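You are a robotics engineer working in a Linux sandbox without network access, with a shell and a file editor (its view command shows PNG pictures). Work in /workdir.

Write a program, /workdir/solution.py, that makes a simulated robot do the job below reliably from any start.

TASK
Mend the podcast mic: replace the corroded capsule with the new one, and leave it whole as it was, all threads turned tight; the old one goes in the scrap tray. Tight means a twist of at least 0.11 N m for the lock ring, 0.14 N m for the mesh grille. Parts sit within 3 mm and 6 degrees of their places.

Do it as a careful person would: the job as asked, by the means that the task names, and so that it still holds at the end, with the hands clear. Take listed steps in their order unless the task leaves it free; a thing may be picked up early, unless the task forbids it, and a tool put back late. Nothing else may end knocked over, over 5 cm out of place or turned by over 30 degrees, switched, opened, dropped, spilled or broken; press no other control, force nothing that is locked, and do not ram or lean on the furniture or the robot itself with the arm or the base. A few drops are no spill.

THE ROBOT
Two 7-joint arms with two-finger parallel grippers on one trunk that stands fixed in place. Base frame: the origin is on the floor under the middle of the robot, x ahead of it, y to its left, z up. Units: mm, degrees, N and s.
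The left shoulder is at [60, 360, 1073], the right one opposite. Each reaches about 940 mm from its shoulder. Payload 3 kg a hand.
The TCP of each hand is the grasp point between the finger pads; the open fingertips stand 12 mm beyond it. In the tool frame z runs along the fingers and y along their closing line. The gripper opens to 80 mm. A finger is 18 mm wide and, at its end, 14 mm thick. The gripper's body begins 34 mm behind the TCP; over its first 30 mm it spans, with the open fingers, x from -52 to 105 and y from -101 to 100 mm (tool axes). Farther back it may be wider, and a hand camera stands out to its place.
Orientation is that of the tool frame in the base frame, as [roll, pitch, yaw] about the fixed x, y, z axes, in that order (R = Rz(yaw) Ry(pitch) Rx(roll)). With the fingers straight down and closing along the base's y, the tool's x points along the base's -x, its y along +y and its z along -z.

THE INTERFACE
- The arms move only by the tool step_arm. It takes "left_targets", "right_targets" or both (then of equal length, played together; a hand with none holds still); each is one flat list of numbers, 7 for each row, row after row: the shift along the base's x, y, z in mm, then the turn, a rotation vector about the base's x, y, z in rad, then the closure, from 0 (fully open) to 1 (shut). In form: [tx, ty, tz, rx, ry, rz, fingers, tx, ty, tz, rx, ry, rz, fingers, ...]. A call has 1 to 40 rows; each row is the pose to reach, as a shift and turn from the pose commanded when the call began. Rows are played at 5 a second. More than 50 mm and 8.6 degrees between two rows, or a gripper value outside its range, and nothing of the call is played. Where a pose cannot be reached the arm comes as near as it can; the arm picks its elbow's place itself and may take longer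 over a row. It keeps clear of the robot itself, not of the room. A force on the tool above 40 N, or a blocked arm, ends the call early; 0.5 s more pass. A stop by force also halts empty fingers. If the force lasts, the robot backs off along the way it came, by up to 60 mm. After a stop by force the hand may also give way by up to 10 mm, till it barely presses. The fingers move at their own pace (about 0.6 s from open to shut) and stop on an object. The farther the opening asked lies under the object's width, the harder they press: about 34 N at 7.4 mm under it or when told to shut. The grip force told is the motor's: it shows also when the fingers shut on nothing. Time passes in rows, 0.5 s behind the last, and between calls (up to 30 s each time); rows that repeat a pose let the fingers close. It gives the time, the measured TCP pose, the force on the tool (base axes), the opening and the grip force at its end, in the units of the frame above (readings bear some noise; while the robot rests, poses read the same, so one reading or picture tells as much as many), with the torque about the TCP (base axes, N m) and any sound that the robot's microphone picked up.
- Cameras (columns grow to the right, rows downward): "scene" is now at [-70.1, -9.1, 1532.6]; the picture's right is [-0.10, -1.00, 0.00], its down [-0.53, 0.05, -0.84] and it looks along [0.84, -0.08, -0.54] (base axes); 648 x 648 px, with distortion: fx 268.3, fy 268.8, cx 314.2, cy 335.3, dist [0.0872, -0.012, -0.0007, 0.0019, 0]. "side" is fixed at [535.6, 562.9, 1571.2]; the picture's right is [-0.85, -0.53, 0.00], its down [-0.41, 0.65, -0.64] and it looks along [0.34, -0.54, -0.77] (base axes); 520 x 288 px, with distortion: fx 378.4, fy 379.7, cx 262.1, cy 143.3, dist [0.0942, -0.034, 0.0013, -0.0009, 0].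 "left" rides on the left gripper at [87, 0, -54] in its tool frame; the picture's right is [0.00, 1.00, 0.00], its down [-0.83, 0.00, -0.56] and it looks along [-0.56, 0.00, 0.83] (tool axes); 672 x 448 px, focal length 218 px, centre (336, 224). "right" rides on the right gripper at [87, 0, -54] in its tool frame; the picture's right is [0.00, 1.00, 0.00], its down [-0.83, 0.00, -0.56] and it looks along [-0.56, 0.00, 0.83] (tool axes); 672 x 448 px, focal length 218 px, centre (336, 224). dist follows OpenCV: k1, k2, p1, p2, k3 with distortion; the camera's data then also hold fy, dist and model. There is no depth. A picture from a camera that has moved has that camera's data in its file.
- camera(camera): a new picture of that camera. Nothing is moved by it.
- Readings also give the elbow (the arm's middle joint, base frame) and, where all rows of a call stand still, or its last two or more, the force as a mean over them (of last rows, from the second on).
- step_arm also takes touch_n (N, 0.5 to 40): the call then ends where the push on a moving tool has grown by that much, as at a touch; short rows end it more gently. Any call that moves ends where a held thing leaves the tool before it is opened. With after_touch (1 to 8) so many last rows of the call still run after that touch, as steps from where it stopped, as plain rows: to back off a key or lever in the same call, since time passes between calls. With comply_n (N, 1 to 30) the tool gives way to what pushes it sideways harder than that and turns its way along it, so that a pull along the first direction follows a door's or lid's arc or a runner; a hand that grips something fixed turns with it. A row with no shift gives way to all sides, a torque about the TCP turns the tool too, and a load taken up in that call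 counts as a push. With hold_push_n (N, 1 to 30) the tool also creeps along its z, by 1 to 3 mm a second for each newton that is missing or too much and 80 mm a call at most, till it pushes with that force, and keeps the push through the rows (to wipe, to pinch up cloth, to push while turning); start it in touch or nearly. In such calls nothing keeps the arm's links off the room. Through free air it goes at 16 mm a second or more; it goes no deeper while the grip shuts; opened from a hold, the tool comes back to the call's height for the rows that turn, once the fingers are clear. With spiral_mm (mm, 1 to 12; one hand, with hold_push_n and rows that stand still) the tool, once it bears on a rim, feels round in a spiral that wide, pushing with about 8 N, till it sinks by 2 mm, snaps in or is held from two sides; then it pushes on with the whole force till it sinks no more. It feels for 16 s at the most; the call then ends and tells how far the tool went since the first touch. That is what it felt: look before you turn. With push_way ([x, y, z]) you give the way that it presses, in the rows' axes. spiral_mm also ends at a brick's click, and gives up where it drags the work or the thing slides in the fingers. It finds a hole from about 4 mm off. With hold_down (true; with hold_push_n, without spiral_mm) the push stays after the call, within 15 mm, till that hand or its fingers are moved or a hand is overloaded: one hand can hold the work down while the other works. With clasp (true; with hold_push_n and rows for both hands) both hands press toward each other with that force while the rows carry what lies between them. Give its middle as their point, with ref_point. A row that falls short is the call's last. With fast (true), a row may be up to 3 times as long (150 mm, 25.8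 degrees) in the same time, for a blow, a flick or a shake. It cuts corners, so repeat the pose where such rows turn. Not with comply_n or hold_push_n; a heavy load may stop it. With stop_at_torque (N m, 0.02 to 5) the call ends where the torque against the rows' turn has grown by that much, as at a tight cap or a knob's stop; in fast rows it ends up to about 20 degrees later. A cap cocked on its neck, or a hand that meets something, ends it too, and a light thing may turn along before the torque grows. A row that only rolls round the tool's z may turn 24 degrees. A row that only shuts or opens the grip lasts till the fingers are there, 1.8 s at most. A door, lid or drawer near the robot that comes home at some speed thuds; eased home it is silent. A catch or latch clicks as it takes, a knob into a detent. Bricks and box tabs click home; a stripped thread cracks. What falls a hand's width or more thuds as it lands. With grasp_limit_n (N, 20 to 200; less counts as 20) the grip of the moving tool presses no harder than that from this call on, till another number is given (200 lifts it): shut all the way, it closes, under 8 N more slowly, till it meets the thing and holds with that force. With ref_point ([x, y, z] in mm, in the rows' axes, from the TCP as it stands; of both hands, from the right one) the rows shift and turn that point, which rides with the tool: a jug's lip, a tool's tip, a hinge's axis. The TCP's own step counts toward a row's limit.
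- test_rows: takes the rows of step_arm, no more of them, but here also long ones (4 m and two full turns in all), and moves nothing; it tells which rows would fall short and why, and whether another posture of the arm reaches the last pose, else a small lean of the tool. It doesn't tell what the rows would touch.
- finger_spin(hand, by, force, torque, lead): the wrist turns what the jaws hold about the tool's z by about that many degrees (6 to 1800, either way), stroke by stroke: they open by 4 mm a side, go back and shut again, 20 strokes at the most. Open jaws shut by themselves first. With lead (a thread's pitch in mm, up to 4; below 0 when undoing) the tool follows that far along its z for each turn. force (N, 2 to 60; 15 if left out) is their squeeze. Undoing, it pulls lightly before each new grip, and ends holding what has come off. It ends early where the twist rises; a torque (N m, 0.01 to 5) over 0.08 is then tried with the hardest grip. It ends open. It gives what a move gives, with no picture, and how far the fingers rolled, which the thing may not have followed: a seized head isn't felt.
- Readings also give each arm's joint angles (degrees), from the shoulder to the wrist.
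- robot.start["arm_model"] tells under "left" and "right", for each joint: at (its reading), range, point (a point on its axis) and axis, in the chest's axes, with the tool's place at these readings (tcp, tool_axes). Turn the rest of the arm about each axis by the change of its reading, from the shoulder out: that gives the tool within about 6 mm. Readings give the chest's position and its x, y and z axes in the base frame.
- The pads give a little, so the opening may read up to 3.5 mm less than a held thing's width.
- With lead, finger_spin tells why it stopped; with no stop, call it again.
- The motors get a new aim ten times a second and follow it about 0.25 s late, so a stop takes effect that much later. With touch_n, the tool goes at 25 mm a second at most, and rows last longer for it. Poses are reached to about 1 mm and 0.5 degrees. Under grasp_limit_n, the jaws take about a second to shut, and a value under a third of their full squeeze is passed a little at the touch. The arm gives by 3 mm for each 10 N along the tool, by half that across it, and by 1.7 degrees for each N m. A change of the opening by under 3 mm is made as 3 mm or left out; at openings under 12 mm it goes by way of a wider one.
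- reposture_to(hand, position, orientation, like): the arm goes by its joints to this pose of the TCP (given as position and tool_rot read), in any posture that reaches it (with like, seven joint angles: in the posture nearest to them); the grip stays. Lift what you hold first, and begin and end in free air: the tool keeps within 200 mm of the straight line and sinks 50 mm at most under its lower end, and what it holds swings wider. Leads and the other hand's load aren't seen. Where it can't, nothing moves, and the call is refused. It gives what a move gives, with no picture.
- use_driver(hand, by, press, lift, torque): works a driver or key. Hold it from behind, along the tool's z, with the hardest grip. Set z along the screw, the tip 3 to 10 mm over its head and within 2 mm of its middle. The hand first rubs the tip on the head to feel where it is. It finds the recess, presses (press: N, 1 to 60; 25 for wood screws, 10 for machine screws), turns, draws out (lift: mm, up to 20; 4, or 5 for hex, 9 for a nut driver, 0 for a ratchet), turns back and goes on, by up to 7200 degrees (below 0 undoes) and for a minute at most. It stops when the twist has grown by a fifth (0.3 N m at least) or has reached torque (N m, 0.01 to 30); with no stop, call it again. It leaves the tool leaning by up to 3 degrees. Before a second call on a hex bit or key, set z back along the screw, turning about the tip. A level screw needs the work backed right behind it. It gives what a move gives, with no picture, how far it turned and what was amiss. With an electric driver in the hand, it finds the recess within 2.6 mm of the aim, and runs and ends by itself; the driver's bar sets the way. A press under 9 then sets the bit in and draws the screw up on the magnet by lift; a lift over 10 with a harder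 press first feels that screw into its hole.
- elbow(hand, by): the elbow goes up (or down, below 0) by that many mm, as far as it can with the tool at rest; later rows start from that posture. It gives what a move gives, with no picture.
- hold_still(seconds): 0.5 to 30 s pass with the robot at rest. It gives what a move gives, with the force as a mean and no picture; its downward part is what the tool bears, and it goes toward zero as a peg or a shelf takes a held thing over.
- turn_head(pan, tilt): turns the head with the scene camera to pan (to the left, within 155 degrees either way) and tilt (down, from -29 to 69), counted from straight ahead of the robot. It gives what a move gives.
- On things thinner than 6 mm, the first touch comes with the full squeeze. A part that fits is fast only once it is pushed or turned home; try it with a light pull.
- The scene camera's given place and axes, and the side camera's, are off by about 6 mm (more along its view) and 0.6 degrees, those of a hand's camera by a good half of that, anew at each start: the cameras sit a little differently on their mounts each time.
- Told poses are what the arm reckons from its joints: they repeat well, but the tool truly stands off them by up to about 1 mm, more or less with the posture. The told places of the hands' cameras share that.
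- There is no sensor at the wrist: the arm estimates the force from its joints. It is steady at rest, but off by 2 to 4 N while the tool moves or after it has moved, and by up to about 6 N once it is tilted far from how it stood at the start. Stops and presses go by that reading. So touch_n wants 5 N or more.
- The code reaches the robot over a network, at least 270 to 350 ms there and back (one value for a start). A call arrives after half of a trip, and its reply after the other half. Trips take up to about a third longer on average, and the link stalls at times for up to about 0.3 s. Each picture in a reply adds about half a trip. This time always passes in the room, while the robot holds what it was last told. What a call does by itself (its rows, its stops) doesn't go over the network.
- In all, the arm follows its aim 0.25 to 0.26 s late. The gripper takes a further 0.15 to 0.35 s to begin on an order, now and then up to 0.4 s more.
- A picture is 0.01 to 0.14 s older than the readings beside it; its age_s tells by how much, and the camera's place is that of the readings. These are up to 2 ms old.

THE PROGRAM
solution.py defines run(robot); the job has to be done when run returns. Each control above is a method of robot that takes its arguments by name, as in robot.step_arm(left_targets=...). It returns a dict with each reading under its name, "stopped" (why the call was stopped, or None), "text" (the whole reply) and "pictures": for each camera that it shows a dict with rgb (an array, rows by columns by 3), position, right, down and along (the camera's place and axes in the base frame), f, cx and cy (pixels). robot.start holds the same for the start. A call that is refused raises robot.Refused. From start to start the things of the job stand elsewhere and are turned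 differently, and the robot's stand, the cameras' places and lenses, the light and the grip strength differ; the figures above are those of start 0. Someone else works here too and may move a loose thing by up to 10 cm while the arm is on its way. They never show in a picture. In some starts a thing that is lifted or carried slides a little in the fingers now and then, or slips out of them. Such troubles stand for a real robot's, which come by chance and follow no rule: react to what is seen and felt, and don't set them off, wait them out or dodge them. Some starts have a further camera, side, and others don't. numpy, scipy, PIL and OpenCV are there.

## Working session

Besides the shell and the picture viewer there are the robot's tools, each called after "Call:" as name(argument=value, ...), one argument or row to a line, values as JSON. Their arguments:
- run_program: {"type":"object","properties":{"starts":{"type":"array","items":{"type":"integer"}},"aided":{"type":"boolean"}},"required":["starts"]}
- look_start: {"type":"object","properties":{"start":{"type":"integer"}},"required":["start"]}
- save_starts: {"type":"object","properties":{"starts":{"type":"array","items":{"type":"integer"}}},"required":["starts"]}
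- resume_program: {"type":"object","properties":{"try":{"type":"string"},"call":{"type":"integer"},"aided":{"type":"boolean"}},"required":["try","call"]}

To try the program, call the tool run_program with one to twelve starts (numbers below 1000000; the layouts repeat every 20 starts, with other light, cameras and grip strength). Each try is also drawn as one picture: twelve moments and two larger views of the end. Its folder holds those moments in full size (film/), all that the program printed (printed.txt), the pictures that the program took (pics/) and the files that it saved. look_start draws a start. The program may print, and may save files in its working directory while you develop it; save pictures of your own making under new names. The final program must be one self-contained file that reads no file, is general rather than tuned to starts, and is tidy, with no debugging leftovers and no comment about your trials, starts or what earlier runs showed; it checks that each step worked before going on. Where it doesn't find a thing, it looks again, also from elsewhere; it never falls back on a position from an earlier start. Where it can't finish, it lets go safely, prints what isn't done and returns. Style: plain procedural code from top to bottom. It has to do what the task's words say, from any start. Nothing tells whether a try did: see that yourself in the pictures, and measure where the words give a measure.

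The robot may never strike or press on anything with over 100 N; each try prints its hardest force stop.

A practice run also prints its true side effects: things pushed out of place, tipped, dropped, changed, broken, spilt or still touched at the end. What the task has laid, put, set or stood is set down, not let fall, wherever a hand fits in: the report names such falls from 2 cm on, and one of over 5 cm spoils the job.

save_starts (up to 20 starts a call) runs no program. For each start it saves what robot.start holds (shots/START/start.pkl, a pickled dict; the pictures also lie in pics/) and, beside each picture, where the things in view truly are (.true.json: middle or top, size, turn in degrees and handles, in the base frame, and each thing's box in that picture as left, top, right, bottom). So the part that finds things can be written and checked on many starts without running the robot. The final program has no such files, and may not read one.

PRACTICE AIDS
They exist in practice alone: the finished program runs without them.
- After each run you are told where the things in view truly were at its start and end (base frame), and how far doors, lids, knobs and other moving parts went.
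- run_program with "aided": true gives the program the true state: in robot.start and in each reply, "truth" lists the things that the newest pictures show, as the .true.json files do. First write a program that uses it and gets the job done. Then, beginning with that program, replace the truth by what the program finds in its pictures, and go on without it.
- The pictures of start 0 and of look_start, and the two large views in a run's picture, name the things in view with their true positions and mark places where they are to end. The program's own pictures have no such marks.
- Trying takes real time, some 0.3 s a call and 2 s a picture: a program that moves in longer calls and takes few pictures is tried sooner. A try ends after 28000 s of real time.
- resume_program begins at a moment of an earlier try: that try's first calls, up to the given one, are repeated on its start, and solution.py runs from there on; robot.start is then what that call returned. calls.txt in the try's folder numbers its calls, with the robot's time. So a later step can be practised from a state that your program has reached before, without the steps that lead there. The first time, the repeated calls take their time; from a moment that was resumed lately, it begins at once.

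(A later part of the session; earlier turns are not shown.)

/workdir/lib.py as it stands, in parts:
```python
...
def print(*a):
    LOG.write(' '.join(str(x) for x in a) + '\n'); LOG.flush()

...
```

View /workdir/pics/a.png

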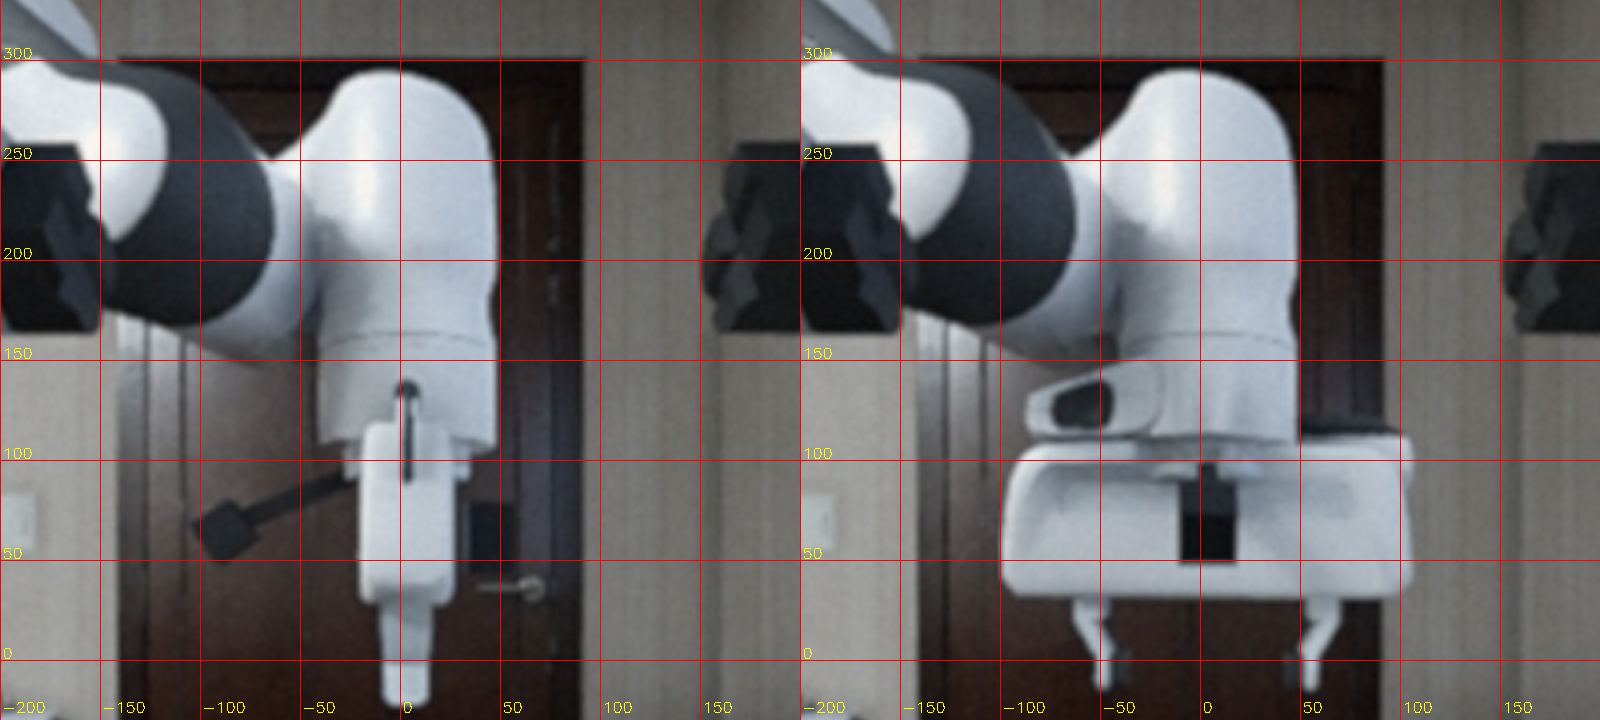

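```bash
mkdir -p /workdir/src; cd /workdir; cat > src/a_head.py <<'E'
"""Replace the corroded capsule of a podcast mic.

The mic is taken apart from the top (grille, pop liner, lock ring, capsule) and
put together again in the reverse order. Lengths are in mm, angles in degrees.
"""
import cv2
import numpy as np
from scipy import ndimage
from scipy.optimize import least_squares
from scipy.spatial.transform import Rotation

HANDS = ("left", "right")
DOWN = Rotation.from_euler("y", 180, degrees=True)
UP = np.array([0.0, 0.0, 1.0])

robot = None
reading = {}   # the newest reply of a move
arms = {}      # per hand: its geometry, commanded pose and camera correction
world = {}     # what is known of the desk and the things on it


class Trouble(Exception):
    """A step did not work and cannot be put right."""

E
cat > src/b_move.py <<'E'

# ---------------------------------------------------------------- moving

def tool(yaw, pitch=0.0):
    """Fingers down with the camera looking along yaw, then tipped that way by pitch."""
    return Rotation.from_euler("yz", [-pitch, yaw], degrees=True) * DOWN


def measured(hand):
    return (np.array(reading[hand + "_position"], float),
            Rotation.from_euler("xyz", reading[hand + "_tool_rot"], degrees=True))


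def take_measured_pose(hand):
    arm = arms[hand]
    arm["pos"], arm["rot"] = measured(hand)
    axes = arm["rot"].as_matrix()
    yaw = np.degrees(np.arctan2(-axes[0, 1], axes[1, 1]))
    arm["yaw"] += (yaw - arm["yaw"] + 180) % 360 - 180
    arm["pitch"] = np.degrees(np.arcsin(-axes[2, 0]))


def set_up_arms():
    reading.update(robot.start)
    chest = np.array(reading["chest position"], float)
    for hand in HANDS:
        model = robot.start["arm_model"][hand]
        point, axis = np.array(model["point"]), np.array(model["axis"])
        to_tcp = np.array(model["tcp"]) - point[5]
        drop = abs(to_tcp @ axis[6])
        low, high = model["range"][6]
        arms[hand] = dict(
            shoulder=chest + point[0], drop=drop, offset=np.sqrt(to_tcp @ to_tcp - drop ** 2),
            span=np.linalg.norm(point[3] - point[1]) + np.linalg.norm(point[5] - point[3]),
            roll=(low, high) if axis[6][2] > 0 else (-high, -low),
            yaw=0.0, opening=80.0, lens=np.zeros(6), calibrated=False)
        take_measured_pose(hand)


def slack(hand, pos, rot):
    """How much farther the arm could stretch with its tool at this pose."""
    arm = arms[hand]
    along = rot.apply(UP)
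    out = pos - arm["drop"] * along - arm["shoulder"]
    axial = out @ along
    return arm["span"] - np.hypot(axial, np.linalg.norm(out - axial * along) - arm["offset"])


def bearing(hand, xy):
    """The direction from the shoulder to a place."""
    dx, dy = np.asarray(xy)[:2] - arms[hand]["shoulder"][:2]
    return np.degrees(np.arctan2(dy, dx))


def heading(angle):
    return np.array([np.cos(np.radians(angle)), np.sin(np.radians(angle)), 0.0])


def within_reach(hand, pos, rot, spare=8.0):
    """The position, drawn toward the shoulder as far as is needed to reach it."""
    pos = np.array(pos, float)
    for _ in range(20):
        short = spare - slack(hand, pos, rot)
        if short < 0.05:
            break
        pos -= short * heading(bearing(hand, pos))
    return pos


def play(hand, rows, **options):
    """Play rows of (shift, turn, opening) and return the reply."""
    flat = [float(v) for shift, turn, opening in rows for v in (*shift, *turn, 1 - opening / 80)]
    reading.update(robot.step_arm(**{hand + "_targets": flat}, **options))
    return reading


def move(hand, pos=None, yaw=None, pitch=None, step=45.0, **options):
    """Go in a straight line; returns whether the tool got there without a stop."""
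    arm = arms[hand]
    goal = np.array([*(arm["pos"] if pos is None else pos),
                     arm["yaw"] if yaw is None else yaw, arm["pitch"] if pitch is None else pitch])
    here = np.array([*arm["pos"], arm["yaw"], arm["pitch"]])
    way = goal - here
    count = int(max(np.linalg.norm(way[:3]) / step, np.hypot(*way[3:]) / 7.5)) + 1
    for first in range(0, count, 20):
        rows = []
        for i in range(first, min(first + 20, count)):
            pose = here + way * (i + 1) / count
            rot = tool(*pose[3:])
            place = within_reach(hand, pose[:3], rot, 5.0)
            rows.append((place - arm["pos"], (rot * arm["rot"].inv()).as_rotvec(), arm["opening"]))
        play(hand, rows, **options)
        before = arm["pos"]
        arm.update(pos=place, rot=rot, yaw=pose[3], pitch=pose[4])
        if reading["stopped"] and "row's line" in reading["stopped"] and np.hypot(*way[3:]) < 2:
            line = place - before
            arm["pos"] = before + line * ((measured(hand)[0] - before) @ line) / (line @ line)
            return False
        if reading["stopped"] or "out of reach" in reading["text"]:
            take_measured_pose(hand)
            return False
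    return True


def roll(hand, yaw, rate=23.0, **options):
    """Turn the upright tool on the spot; returns whether it got there without a stop."""
    arm = arms[hand]
    angle = yaw - arm["yaw"]
    count = min(int(abs(angle) / rate) + 1, 40)
    play(hand, [(0 * UP, UP * np.radians(angle) * (i + 1) / count, arm["opening"]) for i in range(count)],
         **options)
    if reading["stopped"] or "out of reach" in reading["text"]:
        joint = arm["roll"]
        arm["yaw"] += angle / 2
        take_measured_pose(hand)
        return False
    arm.update(yaw=yaw, rot=Rotation.from_euler("z", angle, degrees=True) * arm["rot"])
    return True


def jaws(hand, opening, force=None):
    """Open to a width, or shut (0) with a force; returns the gap that is left."""
    arms[hand]["opening"] = opening
    options = {} if force is None else {"grasp_limit_n": force}
    play(hand, [(0 * UP, 0 * UP, opening)], **options)
    return reading[hand + "_finger_gap"]

E
cat > src/z_dev.py <<'E'

# ---- development wrapper (not part of the final program)
import pickle as _pickle, json as _json
_LOG = open('log.txt', 'w')
_SHOTS = []
_KNOWN = ('time_s', 'left_', 'right_', 'chest', 'head', 'left joints', 'right joints', 'stops so')
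def log(*a):
    _LOG.write(' '.join(str(np.round(x, 1).tolist()) if isinstance(x, (np.ndarray, np.floating, float)) else str(x) for x in a) + '\n'); _LOG.flush()
_SHORT = {'podcast mic': 'mic', 'new capsule': 'new', 'corroded capsule': 'old', 'pop liner': 'liner', 'lock ring': 'ring', 'mesh grille': 'grille', 'scrap tray': 'tray'}
class _Spy:
    def __init__(self, r):
        self._r = r; self.start = r.start; self.Refused = r.Refused; self.n = 0; self.seen = {}
    def __getattr__(self, name):
        def call(**kw):
            import inspect
            st = [f.function for f in inspect.stack()[1:7] if f.function not in ('play', 'run', '_run')]
            self.n += 1
            r = getattr(self._r, name)(**kw)
            ch = {}
            for t in r.get('truth', []):
                if t['name'] in _SHORT:
                    v = [int(x) for x in t['centre']] + [int(t['yaw']), int(t['tilt'])]
                    if self.seen.get(t['name']) != v:
                        self.seen[t['name']] = v; ch[_SHORT[t['name']]] = v
            if name == 'camera':
                h = kw['camera']
                p = r['pictures'][h]
                _SHOTS.append(dict(call=self.n, hand=h, pic={k: (cv2.imencode('.png', v)[1] if k == 'rgb' else v) for k, v in p.items()}, truth=r.get('truth'), by=st,
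                                   pos=reading.get(h + '_position'), rot=reading.get(h + '_tool_rot'), gap=reading.get(h + '_finger_gap')))
                log('#%d' % self.n, 'cam%d' % (len(_SHOTS) - 1), h[0], '<'.join(st[1:3]), ch or '')
            else:
                h = kw.get('hand') or ('left' if 'left_targets' in kw else 'right')
                extra = [l.replace('stopped in row', 'STOP').replace('the commanded pose is now the measured one', 'M')[:120] for l in r['text'].split('\n') if not l.startswith(_KNOWN)]
                opt = {k: v for k, v in kw.items() if 'targets' not in k}
                j = r[h + '_joint angles']
                log('#%d' % self.n, r['time_s'], '<'.join(st[:3]), h[0], r[h + '_position'], r[h + '_tool_rot'], 'F', r[h + '_ft_force'], 'Mz', r[h + '_moment'][2], 'gap', r[h + '_finger_gap'], r[h + '_grasp_force'], 'j', int(j[2]), int(j[3]), int(j[6]), opt or '', extra or '')
            return r
        return call
_run = run
def run(r):
    try:
        _run(_Spy(r))
    finally:
        _pickle.dump(_SHOTS, open('shots.pkl', 'wb'))
E
cat > src/x_collect.py <<'E'

def run(r):
    global robot
    robot = r
    set_up_arms()
    y0 = (arms['left']['pos'][1] + arms['right']['pos'][1]) / 2
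    move('left', [600, y0 + 180, 980], 0, 15)
    move('right', [600, y0 - 180, 980], 0, 15)
    T = {}
    for h in HANDS:
        for t in robot.camera(camera=h)['truth']: T[t['name']] = t
    m = np.array(T['podcast mic']['centre']); c = np.array(T['new capsule']['centre'])
    hand = max(HANDS, key=lambda h: slack(h, m, DOWN))
    other = HANDS[1 - HANDS.index(hand)]
    s = 1 if other == 'left' else -1
    move(other, [450, s * 420, 1030], 0, 0)
    b = bearing(hand, m); s = 1 if hand == 'left' else -1
    move(hand, within_reach(hand, [m[0], m[1], 930], DOWN), b, 0)
    robot.camera(camera=hand)
    for y, z in ((-170, 890), (-80, 850), (85, 890), (0, 850)):
        roll(hand, b + s * y)
        move(hand, within_reach(hand, [m[0], m[1], z], DOWN))
        robot.camera(camera=hand)
    move(hand, within_reach(hand, [m[0], m[1], 880], DOWN))
    move(hand, within_reach(hand, [c[0], c[1], 880], DOWN), bearing(hand, c))
    robot.camera(camera=hand)
E
cat > mk.sh <<'E'
#!/bin/bash
cd /workdir; cat "$@" > solution.py; python3 -m py_compile solution.py
E
./mk.sh src/a_head.py src/b_move.py src/x_collect.py src/z_dev.py
```

```text
(no output)
```

Call:
run_program(
  starts=[0,6,7,10],
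  aided=true,
)

```text
start 0: the program ran to its end; ended at 29 s after 22 calls; force stops 0; side effects: none; picture: runs/019_start0/film.png
truly, at the start (base frame, mm): podcast mic middle [829.0, 137.0, 768.0], turned -48.0 degrees; new capsule middle [844.0, 271.0, 757.0], turned 54.0 degrees; pop liner middle [829.0, 137.0, 816.0], turned -48.0 degrees; mesh grille middle [829.0, 137.0, 808.0], turned -48.0 degrees; pod scrap top [860.0, -30.0, 744.0], turned -90.0 degrees; scrap tray middle [860.0, -30.0, 754.0], turned -90.0 degrees; pink keycap middle [750.0, 462.0, 746.0], turned -90.0 degrees; cream keycap middle [725.0, 510.0, 746.0], turned -90.0 degrees
truly, at the end (base frame, mm): podcast mic middle [829.0, 137.0, 768.0], turned -48.0 degrees; new capsule middle [844.0, 271.0, 757.0], turned 54.0 degrees; pop liner middle [829.0, 137.0, 816.0], turned -48.0 degrees; lock ring middle [829.0, 137.0, 795.0], turned -48.0 degrees; mesh grille middle [829.0, 137.0, 808.0], turned -48.0 degrees; pod scrap top [860.0, -30.0, 744.0], turned -90.0 degrees; microphone leaflet middle [1061.0, 196.0, 873.0], turned -88.0 degrees; cream keycap middle [850.0, 462.0, 746.0], turned -90.0 degrees; cream keycap middle [800.0, 462.0, 746.0], turned -90.0 degrees; pink keycap middle [750.0, 462.0, 746.0], turned -90.0 degrees; cream keycap middle [825.0, 510.0, 746.0], turned -90.0 degrees; teal keycap middle [875.0, 510.0, 746.0], turned -90.0 degrees; pink keycap middle [775.0, 510.0, 746.0], turned -90.0 degrees; scrap tray middle [860.0, -30.0, 754.0], turned -90.0 degrees

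start 6: the program ran to its end; ended at 27 s after 22 calls; force stops 0; side effects: none; picture: runs/019_start6/film.png
truly, at the start (base frame, mm): podcast mic middle [805.0, 57.0, 768.0], turned -48.0 degrees; new capsule middle [762.0, 240.0, 757.0], turned -17.0 degrees; pop liner middle [805.0, 57.0, 816.0], turned -48.0 degrees; mesh grille middle [805.0, 57.0, 808.0], turned -48.0 degrees; pod scrap top [860.0, -130.0, 744.0], turned -90.0 degrees; cream keycap middle [725.0, 410.0, 746.0], turned -90.0 degrees; pink keycap middle [750.0, 362.0, 746.0], turned -90.0 degrees; pink keycap middle [775.0, 410.0, 746.0], turned -90.0 degrees; cream keycap middle [800.0, 362.0, 746.0], turned -90.0 degrees; black knob middle [720.0, 515.0, 748.0], turned -90.0 degrees; scrap tray middle [860.0, -130.0, 754.0], turned -90.0 degrees; cream keycap middle [825.0, 410.0, 746.0], turned -90.0 degrees; cream keycap middle [850.0, 362.0, 746.0], turned -90.0 degrees
truly, at the end (base frame, mm): podcast mic middle [805.0, 57.0, 768.0], turned -48.0 degrees; new capsule middle [762.0, 240.0, 757.0], turned -17.0 degrees; pop liner middle [805.0, 57.0, 816.0], turned -48.0 degrees; lock ring middle [805.0, 57.0, 795.0], turned -48.0 degrees; mesh grille middle [805.0, 57.0, 808.0], turned -48.0 degrees; pod scrap top [860.0, -130.0, 744.0], turned -90.0 degrees; pink keycap middle [750.0, 362.0, 746.0], turned -90.0 degrees; cream keycap middle [800.0, 362.0, 746.0], turned -90.0 degrees; cream keycap middle [850.0, 362.0, 746.0], turned -90.0 degrees; pink keycap middle [775.0, 410.0, 746.0], turned -90.0 degrees; cream keycap middle [725.0, 410.0, 746.0], turned -90.0 degrees; cream keycap middle [825.0, 410.0, 746.0], turned -90.0 degrees; teal keycap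 middle [875.0, 410.0, 746.0], turned -90.0 degrees; black knob middle [720.0, 515.0, 748.0], turned -90.0 degrees; microphone leaflet middle [1041.0, 64.0, 873.0], turned -90.0 degrees; black knob middle [720.0, 570.0, 748.0], turned -90.0 degrees

start 7: the program ran to its end; ended at 31 s after 22 calls; force stops 0; side effects: none; picture: runs/019_start7/film.png
truly, at the start (base frame, mm): podcast mic middle [809.0, -107.0, 768.0], turned -126.0 degrees; new capsule middle [807.0, 79.0, 757.0], turned -21.0 degrees; pop liner middle [809.0, -107.0, 816.0], turned -126.0 degrees; mesh grille middle [809.0, -107.0, 808.0], turned -126.0 degrees; pod scrap top [810.0, -280.0, 744.0], turned -90.0 degrees; cream keycap middle [675.0, 260.0, 746.0], turned -90.0 degrees; pink keycap middle [700.0, 212.0, 746.0], turned -90.0 degrees; pink keycap middle [725.0, 260.0, 746.0], turned -90.0 degrees; black knob middle [670.0, 365.0, 748.0], turned -90.0 degrees; cream keycap middle [750.0, 212.0, 746.0], turned -90.0 degrees; cream keycap middle [775.0, 260.0, 746.0], turned -90.0 degrees; black knob middle [670.0, 420.0, 748.0], turned -90.0 degrees; cream keycap middle [800.0, 212.0, 746.0], turned -90.0 degrees; scrap tray middle [810.0, -280.0, 754.0], turned -90.0 degrees; teal keycap middle [825.0, 260.0, 746.0], turned -90.0 degrees
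truly, at the end (base frame, mm): podcast mic middle [809.0, -107.0, 768.0], turned -126.0 degrees; new capsule middle [807.0, 79.0, 757.0], turned -21.0 degrees; pop liner middle [809.0, -107.0, 816.0], turned -126.0 degrees; lock ring middle [809.0, -107.0, 795.0], turned -126.0 degrees; mesh grille middle [809.0, -107.0, 808.0], turned -126.0 degrees; pod scrap top [810.0, -280.0, 744.0], turned -90.0 degrees; cream keycap middle [750.0, 212.0, 746.0], turned -90.0 degrees; pink keycap middle [700.0, 212.0, 746.0], turned -90.0 degrees; cream keycap middle [800.0, 212.0, 746.0], turned -90.0 degrees; pink keycap middle [725.0, 260.0, 746.0], turned -90.0 degrees; cream keycap middle [775.0, 260.0, 746.0], turned -90.0 degrees; cream keycap middle [675.0, 260.0, 746.0], turned -90.0 degrees; teal keycap middle [825.0, 260.0, 746.0], turned -90.0 degrees; microphone leaflet middle [1017.0, -132.0, 873.0], turned -92.0 degrees; black knob middle [670.0, 365.0, 748.0], turned -90.0 degrees; scrap tray middle [810.0, -280.0, 754.0], turned -90.0 degrees

start 10: the program ran to its end; ended at 28 s after 22 calls; force stops 0; side effects: none; picture: runs/019_start10/film.png
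truly, at the start (base frame, mm): podcast mic middle [777.0, 224.0, 768.0], turned -80.0 degrees; new capsule middle [810.0, 114.0, 757.0], turned -175.0 degrees; pop liner middle [777.0, 224.0, 816.0], turned -80.0 degrees; lock ring middle [777.0, 224.0, 795.0], turned -80.0 degrees; mesh grille middle [777.0, 224.0, 808.0], turned -80.0 degrees; pod scrap top [756.0, -4.0, 744.0], turned 120.0 degrees; cream keycap middle [675.0, 460.0, 746.0], turned -90.0 degrees; pink keycap middle [700.0, 412.0, 746.0], turned -90.0 degrees; black knob middle [670.0, 565.0, 748.0], turned -90.0 degrees; pink keycap middle [725.0, 460.0, 746.0], turned -90.0 degrees; cream keycap middle [750.0, 412.0, 746.0], turned -90.0 degrees; black knob middle [670.0, 620.0, 748.0], turned -90.0 degrees; cream keycap middle [775.0, 460.0, 746.0], turned -90.0 degrees; scrap tray middle [756.0, -4.0, 754.0], turned 120.0 degrees; cream keycap middle [800.0, 412.0, 746.0], turned -90.0 degrees; teal keycap middle [825.0, 460.0, 746.0], turned -90.0 degrees
truly, at the end (base frame, mm): podcast mic middle [777.0, 224.0, 768.0], turned -80.0 degrees; new capsule middle [810.0, 114.0, 757.0], turned -175.0 degrees; pop liner middle [777.0, 224.0, 816.0], turned -80.0 degrees; lock ring middle [777.0, 224.0, 795.0], turned -80.0 degrees; mesh grille middle [777.0, 224.0, 808.0], turned -80.0 degrees; pod scrap top [756.0, -4.0, 744.0], turned 120.0 degrees; scrap tray middle [756.0, -4.0, 754.0], turned 120.0 degrees; microphone leaflet middle [1014.0, 61.0, 873.0], turned -93.0 degrees; cream keycap middle [800.0, 412.0, 746.0], turned -90.0 degrees
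```

```bash
cd /workdir; ls runs; cat runs/*start6/log.txt | cut -c1-250; grep -h "reach" runs/019*/log.txt runs/02[0-2]*/log.txt | cut -c1-300
```

```text
002_start0
003_start0
004_start0
005_start3
006_start3
007_start3
008_start3
009_start3
010_start3
011_start3
012_start3
013_start3
014_start3
015_start3
016_start3
017_start3
018_start3
019_start0
019_start10
019_start6
019_start7
#1 1.3 move<<module><_run_code l [599.3, 238.4, 980.3] [180.0, 15.0, 180.0] F [2.4, -1.4, -0.5] Mz -0.1 gap 79.9 0.0 j 7 135 19  
#2 2.8 move<<module><_run_code r [599.9, -121.6, 979.5] [-179.9, 14.7, -179.9] F [-0.1, -2.1, 1.9] Mz 0.0 gap 79.9 0.3 j 7 126 34  
#3 cam0 l _run_code<_run_module_as_main {'ring': [805, 57, 795, -48, 0]}
#4 cam1 r _run_code<_run_module_as_main 
#5 6.3 move<<module><_run_code r [449.6, -420.3, 1029.8] [179.6, 0.2, -179.8] F [0.6, 0.9, 0.9] Mz -0.0 gap 79.9 0.0 j -10 150 -5  
#6 8.7 move<<module><_run_code l [797.3, 60.4, 930.5] [-180.0, 0.1, 157.8] F [1.1, -1.0, -0.8] Mz 0.2 gap 79.9 0.0 j 11 44 3  
#7 cam2 l _run_code<_run_module_as_main 
#8 11.6 roll<<module><_run_code l [797.5, 60.5, 930.0] [-179.9, -0.2, -12.5] F [1.4, 0.4, -0.5] Mz 0.2 gap 79.9 0.0 j 30 43 -162  
#9 12.8 move<<module><_run_code l [799.4, 59.5, 889.2] [-179.9, -0.1, -11.9] F [2.4, 0.6, -1.2] Mz 0.1 gap 79.9 0.1 j 29 43 -161  
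#10 cam3 l _run_code<_run_module_as_main 
#11 14.9 roll<<module><_run_code l [799.9, 58.6, 890.3] [-180.0, 0.1, 78.2] F [1.4, -0.9, -1.8] Mz 0.1 gap 79.9 0.1 j 18 43 -74  
#12 16.1 move<<module><_run_code l [800.5, 58.6, 849.9] [-179.9, 0.0, 77.7] F [1.8, -1.1, -2.8] Mz 0.2 gap 79.9 0.0 j 17 43 -75  
#13 cam4 l _run_code<_run_module_as_main 
#14 19.0 roll<<module><_run_code l [800.5, 59.1, 849.8] [-179.9, 0.1, -116.5] F [3.0, -0.1, -0.5] Mz 0.2 gap 79.9 0.0 j -1 44 85  
#15 20.0 move<<module><_run_code l [800.5, 59.3, 890.3] [-179.9, 0.1, -117.0] F [1.4, -1.1, -1.3] Mz 0.2 gap 79.9 0.0 j -1 44 84  
#16 cam5 l _run_code<_run_module_as_main 
#17 22.1 roll<<module><_run_code l [799.6, 59.1, 890.2] [179.9, 0.1, 157.7] F [1.7, -1.0, -0.9] Mz -0.0 gap 79.9 0.0 j 9 44 2  
#18 23.2 move<<module><_run_code l [799.5, 58.7, 849.4] [180.0, 0.0, 157.8] F [2.2, -1.0, -0.3] Mz 0.4 gap 79.9 0.0 j 9 44 2  
#19 cam6 l _run_code<_run_module_as_main 
#20 24.7 move<<module><_run_code l [800.0, 59.0, 879.2] [180.0, 0.0, 157.8] F [2.2, -0.7, -0.2] Mz 0.2 gap 79.9 0.1 j 9 44 2  
#21 26.6 move<<module><_run_code l [761.8, 240.1, 880.3] [-179.9, 0.1, 170.0] F [1.6, -1.0, 0.0] Mz 0.1 gap 79.9 0.1 j 6 86 2  
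#22 cam7 l _run_code<_run_module_as_main grep: runs/02[0-2]*/log.txt: No such file or directory
```

```bash
cd /workdir; ls; cat mk.sh; cat src/a_head.py; cat src/b_move.py
```

```text
__pycache__
e1.py
e2.py
lib.py
mk.sh
mont.py
pics
runs
shots
solution.py
src
start0
summ.py
v.py
#!/bin/bash
cd /workdir; cat "$@" > solution.py; python3 -m py_compile solution.py
"""Replace the corroded capsule of a podcast mic.

The mic is taken apart from the top (grille, pop liner, lock ring, capsule) and
put together again in the reverse order. Lengths are in mm, angles in degrees.
"""
import cv2
import numpy as np
from scipy import ndimage
from scipy.optimize import least_squares
from scipy.spatial.transform import Rotation

HANDS = ("left", "right")
DOWN = Rotation.from_euler("y", 180, degrees=True)
UP = np.array([0.0, 0.0, 1.0])

robot = None
reading = {}   # the newest reply of a move
arms = {}      # per hand: its geometry, commanded pose and camera correction
world = {}     # what is known of the desk and the things on it


class Trouble(Exception):
    """A step did not work and cannot be put right."""


# ---------------------------------------------------------------- moving

def tool(yaw, pitch=0.0):
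    """Fingers down with the camera looking along yaw, then tipped that way by pitch."""
    return Rotation.from_euler("yz", [-pitch, yaw], degrees=True) * DOWN


def measured(hand):
    return (np.array(reading[hand + "_position"], float),
            Rotation.from_euler("xyz", reading[hand + "_tool_rot"], degrees=True))


def take_measured_pose(hand):
    arm = arms[hand]
    arm["pos"], arm["rot"] = measured(hand)
    axes = arm["rot"].as_matrix()
    yaw = np.degrees(np.arctan2(-axes[0, 1], axes[1, 1]))
    arm["yaw"] += (yaw - arm["yaw"] + 180) % 360 - 180
    arm["pitch"] = np.degrees(np.arcsin(-axes[2, 0]))


def set_up_arms():
    reading.update(robot.start)
    chest = np.array(reading["chest position"], float)
    for hand in HANDS:
        model = robot.start["arm_model"][hand]
        point, axis = np.array(model["point"]), np.array(model["axis"])
        to_tcp = np.array(model["tcp"]) - point[5]
        drop = abs(to_tcp @ axis[6])
        low, high = model["range"][6]
        arms[hand] = dict(
            shoulder=chest + point[0], drop=drop, offset=np.sqrt(to_tcp @ to_tcp - drop ** 2),
            span=np.linalg.norm(point[3] - point[1]) + np.linalg.norm(point[5] - point[3]),
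            roll=(low, high) if axis[6][2] > 0 else (-high, -low),
            yaw=0.0, opening=80.0, lens=np.zeros(6), calibrated=False)
        take_measured_pose(hand)


def slack(hand, pos, rot):
    """How much farther the arm could stretch with its tool at this pose."""
    arm = arms[hand]
    along = rot.apply(UP)
    out = pos - arm["drop"] * along - arm["shoulder"]
    axial = out @ along
    return arm["span"] - np.hypot(axial, np.linalg.norm(out - axial * along) - arm["offset"])


def bearing(hand, xy):
    """The direction from the shoulder to a place."""
    dx, dy = np.asarray(xy)[:2] - arms[hand]["shoulder"][:2]
    return np.degrees(np.arctan2(dy, dx))


def heading(angle):
    return np.array([np.cos(np.radians(angle)), np.sin(np.radians(angle)), 0.0])


def within_reach(hand, pos, rot, spare=8.0):
    """The position, drawn toward the shoulder as far as is needed to reach it."""
    pos = np.array(pos, float)
    for _ in range(20):
        short = spare - slack(hand, pos, rot)
        if short < 0.05:
            break
        pos -= short * heading(bearing(hand, pos))
    return pos


def play(hand, rows, **options):
    """Play rows of (shift, turn, opening) and return the reply."""
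    flat = [float(v) for shift, turn, opening in rows for v in (*shift, *turn, 1 - opening / 80)]
    reading.update(robot.step_arm(**{hand + "_targets": flat}, **options))
    return reading


def move(hand, pos=None, yaw=None, pitch=None, step=45.0, **options):
    """Go in a straight line; returns whether the tool got there without a stop."""
    arm = arms[hand]
    goal = np.array([*(arm["pos"] if pos is None else pos),
                     arm["yaw"] if yaw is None else yaw, arm["pitch"] if pitch is None else pitch])
    here = np.array([*arm["pos"], arm["yaw"], arm["pitch"]])
    way = goal - here
    count = int(max(np.linalg.norm(way[:3]) / step, np.hypot(*way[3:]) / 7.5)) + 1
    for first in range(0, count, 20):
        rows = []
        for i in range(first, min(first + 20, count)):
            pose = here + way * (i + 1) / count
            rot = tool(*pose[3:])
            place = within_reach(hand, pose[:3], rot, 5.0)
            rows.append((place - arm["pos"], (rot * arm["rot"].inv()).as_rotvec(), arm["opening"]))
        play(hand, rows, **options)
        before = arm["pos"]
        arm.update(pos=place, rot=rot, yaw=pose[3], pitch=pose[4])
        if reading["stopped"] and "row's line" in reading["stopped"] and np.hypot(*way[3:]) < 2:
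            line = place - before
            arm["pos"] = before + line * ((measured(hand)[0] - before) @ line) / (line @ line)
            return False
        if reading["stopped"] or "out of reach" in reading["text"]:
            take_measured_pose(hand)
            return False
    return True


def roll(hand, yaw, rate=23.0, **options):
    """Turn the upright tool on the spot; returns whether it got there without a stop."""
    arm = arms[hand]
    angle = yaw - arm["yaw"]
    count = min(int(abs(angle) / rate) + 1, 40)
    play(hand, [(0 * UP, UP * np.radians(angle) * (i + 1) / count, arm["opening"]) for i in range(count)],
         **options)
    if reading["stopped"] or "out of reach" in reading["text"]:
        joint = arm["roll"]
        arm["yaw"] += angle / 2
        take_measured_pose(hand)
        return False
    arm.update(yaw=yaw, rot=Rotation.from_euler("z", angle, degrees=True) * arm["rot"])
    return True


def jaws(hand, opening, force=None):
    """Open to a width, or shut (0) with a force; returns the gap that is left."""
    arms[hand]["opening"] = opening
    options = {} if force is None else {"grasp_limit_n": force}
    play(hand, [(0 * UP, 0 * UP, opening)], **options)
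    return reading[hand + "_finger_gap"]
```

```bash
cd /workdir; cat src/x_collect.py; cat src/z_dev.py; cat v.py; ls runs | tail -30; nproc; free -g
```

```text
def run(r):
    global robot
    robot = r
    set_up_arms()
    y0 = (arms['left']['pos'][1] + arms['right']['pos'][1]) / 2
    move('left', [600, y0 + 180, 980], 0, 15)
    move('right', [600, y0 - 180, 980], 0, 15)
    T = {}
    for h in HANDS:
        for t in robot.camera(camera=h)['truth']: T[t['name']] = t
    m = np.array(T['podcast mic']['centre']); c = np.array(T['new capsule']['centre'])
    hand = max(HANDS, key=lambda h: slack(h, m, DOWN))
    other = HANDS[1 - HANDS.index(hand)]
    s = 1 if other == 'left' else -1
    move(other, [450, s * 420, 1030], 0, 0)
    b = bearing(hand, m); s = 1 if hand == 'left' else -1
    move(hand, within_reach(hand, [m[0], m[1], 930], DOWN), b, 0)
    robot.camera(camera=hand)
    for y, z in ((-170, 890), (-80, 850), (85, 890), (0, 850)):
        roll(hand, b + s * y)
        move(hand, within_reach(hand, [m[0], m[1], z], DOWN))
        robot.camera(camera=hand)
    move(hand, within_reach(hand, [m[0], m[1], 880], DOWN))
    move(hand, within_reach(hand, [c[0], c[1], 880], DOWN), bearing(hand, c))
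    robot.camera(camera=hand)

# ---- development wrapper (not part of the final program)
import pickle as _pickle, json as _json
_LOG = open('log.txt', 'w')
_SHOTS = []
_KNOWN = ('time_s', 'left_', 'right_', 'chest', 'head', 'left joints', 'right joints', 'stops so')
def log(*a):
    _LOG.write(' '.join(str(np.round(x, 1).tolist()) if isinstance(x, (np.ndarray, np.floating, float)) else str(x) for x in a) + '\n'); _LOG.flush()
_SHORT = {'podcast mic': 'mic', 'new capsule': 'new', 'corroded capsule': 'old', 'pop liner': 'liner', 'lock ring': 'ring', 'mesh grille': 'grille', 'scrap tray': 'tray'}
class _Spy:
    def __init__(self, r):
        self._r = r; self.start = r.start; self.Refused = r.Refused; self.n = 0; self.seen = {}
    def __getattr__(self, name):
        def call(**kw):
            import inspect
            st = [f.function for f in inspect.stack()[1:7] if f.function not in ('play', 'run', '_run')]
            self.n += 1
            r = getattr(self._r, name)(**kw)
            ch = {}
            for t in r.get('truth', []):
                if t['name'] in _SHORT:
                    v = [int(x) for x in t['centre']] + [int(t['yaw']), int(t['tilt'])]
                    if self.seen.get(t['name']) != v:
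                        self.seen[t['name']] = v; ch[_SHORT[t['name']]] = v
            if name == 'camera':
                h = kw['camera']
                p = r['pictures'][h]
                _SHOTS.append(dict(call=self.n, hand=h, pic={k: (cv2.imencode('.png', v)[1] if k == 'rgb' else v) for k, v in p.items()}, truth=r.get('truth'), by=st,
                                   pos=reading.get(h + '_position'), rot=reading.get(h + '_tool_rot'), gap=reading.get(h + '_finger_gap')))
                log('#%d' % self.n, 'cam%d' % (len(_SHOTS) - 1), h[0], '<'.join(st[1:3]), ch or '')
            else:
                h = kw.get('hand') or ('left' if 'left_targets' in kw else 'right')
                extra = [l.replace('stopped in row', 'STOP').replace('the commanded pose is now the measured one', 'M')[:120] for l in r['text'].split('\n') if not l.startswith(_KNOWN)]
                opt = {k: v for k, v in kw.items() if 'targets' not in k}
                j = r[h + '_joint angles']
                log('#%d' % self.n, r['time_s'], '<'.join(st[:3]), h[0], r[h + '_position'], r[h + '_tool_rot'], 'F', r[h + '_ft_force'], 'Mz', r[h + '_moment'][2], 'gap', r[h + '_finger_gap'], r[h + '_grasp_force'], 'j', int(j[2]), int(j[3]), int(j[6]), opt or '', extra or '')
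            return r
        return call
_run = run
def run(r):
    try:
        _run(_Spy(r))
    finally:
        _pickle.dump(_SHOTS, open('shots.pkl', 'wb'))
import sys, cv2, numpy as np, glob
# usage: v.py out cols scale crop(x0,y0,x1,y1|-) files...
out, cols, sc, crop = sys.argv[1], int(sys.argv[2]), float(sys.argv[3]), sys.argv[4]
ims=[]
for f in sys.argv[5:]:
    im=cv2.imread(f)
    if crop!='-':
        x0,y0,x1,y1=map(int,crop.split(',')); im=im[y0:y1,x0:x1]
    if 'left' in f or 'right' in f: im=im[::-1,::-1]
    im=cv2.resize(im,None,fx=sc,fy=sc,interpolation=cv2.INTER_CUBIC if sc>=1 else cv2.INTER_AREA)
    p=f.split('/')
    cv2.putText(im,(p[1][:14]+' ' if len(p)>2 else '')+p[-1][:-4],(4,14),0,0.45,(0,0,255),1)
    ims.append(im)
H=max(i.shape[0] for i in ims);W=max(i.shape[1] for i in ims)
rows=(len(ims)+cols-1)//cols
M=np.zeros((H*rows,W*cols,3),np.uint8)
for k,im in enumerate(ims):
    M[k//cols*H:k//cols*H+im.shape[0],k%cols*W:k%cols*W+im.shape[1]]=im
cv2.imwrite(out,M)
002_start0
003_start0
004_start0
005_start3
006_start3
007_start3
008_start3
009_start3
010_start3
011_start3
012_start3
013_start3
014_start3
015_start3
016_start3
017_start3
018_start3
019_start0
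019_start10
019_start6
019_start7
2
               total        used        free      shared  buff/cache   available
Mem:               3           0           3           0           0           3
Swap:              0           0           0
```

```bash
cd /workdir; cat > shotlib.py <<'E'
import pickle, cv2, numpy as np
def load(run):
    S=pickle.load(open(f'runs/{run}/shots.pkl','rb'))
    for s in S:
        s['pic']['rgb']=cv2.imdecode(s['pic']['rgb'],1)
    return S
def sheet(ims,out,cols=2,sc=1.0):
    ims=[cv2.resize(i,None,fx=sc,fy=sc,interpolation=cv2.INTER_CUBIC if sc>=1 else cv2.INTER_AREA) for i in ims]
    H=max(i.shape[0] for i in ims);W=max(i.shape[1] for i in ims)
    rows=(len(ims)+cols-1)//cols
    M=np.zeros((H*rows,W*cols,3),np.uint8)
    for k,im in enumerate(ims):
        if im.ndim==2: im=np.dstack([im]*3)
        M[k//cols*H:k//cols*H+im.shape[0],k%cols*W:k%cols*W+im.shape[1]]=im
    cv2.imwrite(out,M[...,::-1])
E
python3 -c "
from shotlib import *
S=load('019_start0')
for s in S: print(s['hand'],s['pos'],s['rot'],{k:v for k,v in s['pic'].items() if k!='rgb'})
print(S[0]['truth'])
sheet([s['pic']['rgb'][::-1,::-1] for s in S],'pics/a.png',2,0.9)
"
```

```text
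left [600.2, 281.2, 980.2] [-179.8, 14.9, -180.0] {'position': array([ 502.5,  281. , 1009.7]), 'right': array([ 4.0e-04,  1.0e+00, -2.3e-03]), 'down': array([0.6558, 0.0015, 0.7549]), 'along': array([ 0.7549, -0.0018, -0.6559]), 'f': 217.5, 'cx': 336.0, 'cy': 224.0, 'age_s': 0.081}
right [600.1, -78.8, 980.2] [180.0, 15.0, -180.0] {'position': array([ 502.5,  -78.2, 1008.8]), 'right': array([4.0e-04, 1.0e+00, 1.8e-03]), 'down': array([ 0.6529, -0.0016,  0.7575]), 'along': array([ 0.7575,  0.0009, -0.6528]), 'f': 217.5, 'cx': 336.0, 'cy': 224.0, 'age_s': 0.078}
left [824.7, 137.7, 928.8] [-179.9, -0.1, 163.9] {'position': array([741.7, 162.1, 983.9]), 'right': array([ 2.754e-01,  9.613e-01, -3.000e-04]), 'down': array([ 0.7943, -0.2275,  0.5633]), 'along': array([ 0.5415, -0.1554, -0.8262]), 'f': 217.5, 'cx': 336.0, 'cy': 224.0, 'age_s': 0.105}
left [827.1, 137.3, 889.6] [-179.9, 0.0, -6.3] {'position': array([913.4, 127.5, 944.2]), 'right': array([-0.1093, -0.994 , -0.0016]), 'down': array([-0.8223,  0.0895,  0.5622]), 'along': array([-0.5586,  0.0627, -0.827 ]), 'f': 217.5, 'cx': 336.0, 'cy': 224.0, 'age_s': 0.104}
left [827.6, 137.0, 850.4] [179.9, 0.2, 83.7] {'position': array([836.8, 223.2, 903.8]), 'right': array([ 9.940e-01, -1.094e-01, -1.000e-04]), 'down': array([-0.0903, -0.8208,  0.5639]), 'along': array([-0.0618, -0.5606, -0.8258]), 'f': 217.5, 'cx': 336.0, 'cy': 224.0, 'age_s': 0.091}
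left [827.1, 137.4, 889.7] [-179.8, 0.0, -111.4] {'position': array([795.3,  56.6, 944.5]), 'right': array([-0.9309,  0.3653, -0.003 ]), 'down': array([0.3004, 0.7704, 0.5622]), 'along': array([ 0.2077,  0.5225, -0.8269]), 'f': 217.5, 'cx': 336.0, 'cy': 224.0, 'age_s': 0.096}
left [827.6, 137.4, 849.7] [-180.0, 0.0, 164.0] {'position': array([744.3, 160.8, 904. ]), 'right': array([0.2761, 0.9611, 0.001 ]), 'down': array([ 0.7949, -0.2289,  0.5619]), 'along': array([ 0.5403, -0.1544, -0.8272]), 'f': 217.5, 'cx': 336.0, 'cy': 224.0, 'age_s': 0.083}
left [843.5, 270.4, 879.9] [-179.9, 0.1, 173.3] {'position': array([757.7, 280.6, 934.5]), 'right': array([0.1166, 0.9932, 0.0019]), 'down': array([ 0.8206, -0.0974,  0.5632]), 'along': array([ 0.5595, -0.0642, -0.8264]), 'f': 217.5, 'cx': 336.0, 'cy': 224.0, 'age_s': 0.085}
[{'name': 'podcast mic', 'centre': [829.0, 137.0, 768.0], 'size': [110.0, 110.0, 56.0], 'yaw': -48.0, 'tilt': 0, 'foot_top_z': [740.0, 796.0]}, {'name': 'new capsule', 'centre': [844.0, 271.0, 757.0], 'size': [27.0, 27.0, 34.0], 'yaw': 54.0, 'tilt': 0, 'foot_top_z': [740.0, 774.0]}, {'name': 'pop liner', 'centre': [829.0, 137.0, 816.0], 'size': [37.0, 37.0, 28.0], 'yaw': -48.0, 'tilt': 0, 'foot_top_z': [802.0, 830.0]}, {'name': 'lock ring', 'centre': [829.0, 137.0, 795.0], 'size': [37.0, 37.0, 14.0], 'yaw': -48.0, 'tilt': 0, 'foot_top_z': [788.0, 802.0]}, {'name': 'mesh grille', 'centre': [829.0, 137.0, 808.0], 'size': [48.0, 48.0, 60.0], 'yaw': -48.0, 'tilt': 0, 'foot_top_z': [778.0, 838.0]}, {'name': 'pod scrap', 'top': [860.0, -30.0, 744.0], 'size': [94.0, 114.0], 'yaw': -90.0}, {'name': 'pink keycap', 'centre': [750.0, 462.0, 746.0], 'size': [18.0, 18.0, 12.0], 'yaw': -90.0, 'tilt': 0, 'foot_top_z': [740.0, 752.0]}, {'name': 'cream keycap', 'centre': [725.0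, 510.0, 746.0], 'size': [18.0, 18.0, 12.0], 'yaw': -90.0, 'tilt': 0, 'foot_top_z': [740.0, 752.0]}, {'name': 'scrap tray', 'centre': [860.0, -30.0, 754.0], 'size': [100.0, 120.0, 28.0], 'yaw': -90.0, 'tilt': 0, 'foot_top_z': [740.0, 768.0]}, {'name': 'cream keycap', 'centre': [800.0, 462.0, 746.0], 'size': [18.0, 18.0, 12.0], 'yaw': -90.0, 'tilt': 0, 'foot_top_z': [740.0, 752.0]}, {'name': 'pink keycap', 'centre': [775.0, 510.0, 746.0], 'size': [18.0, 18.0, 12.0], 'yaw': -90.0, 'tilt': 0, 'foot_top_z': [740.0, 752.0]}, {'name': 'cream keycap', 'centre': [850.0, 462.0, 746.0], 'size': [18.0, 18.0, 12.0], 'yaw': -90.0, 'tilt': 0, 'foot_top_z': [740.0, 752.0]}, {'name': 'cream keycap', 'centre': [825.0, 510.0, 746.0], 'size': [18.0, 18.0, 12.0], 'yaw': -90.0, 'tilt': 0, 'foot_top_z': [740.0, 752.0]}, {'name': 'black knob', 'centre': [720.0, 615.0, 748.0], 'size': [22.0, 22.0, 16.0], 'yaw': -90.0, 'tilt': 0, 'foot_top_z': [740.0, 756.0]}, {'name': 'teal keycap', 'centre': [875.0, 510.0, 746.0], 'size': [18.0, 18.0, 12.0], 'yaw': -90.0, 'tilt': 0, 'foot_top_z': [740.0, 752.0]}]
```

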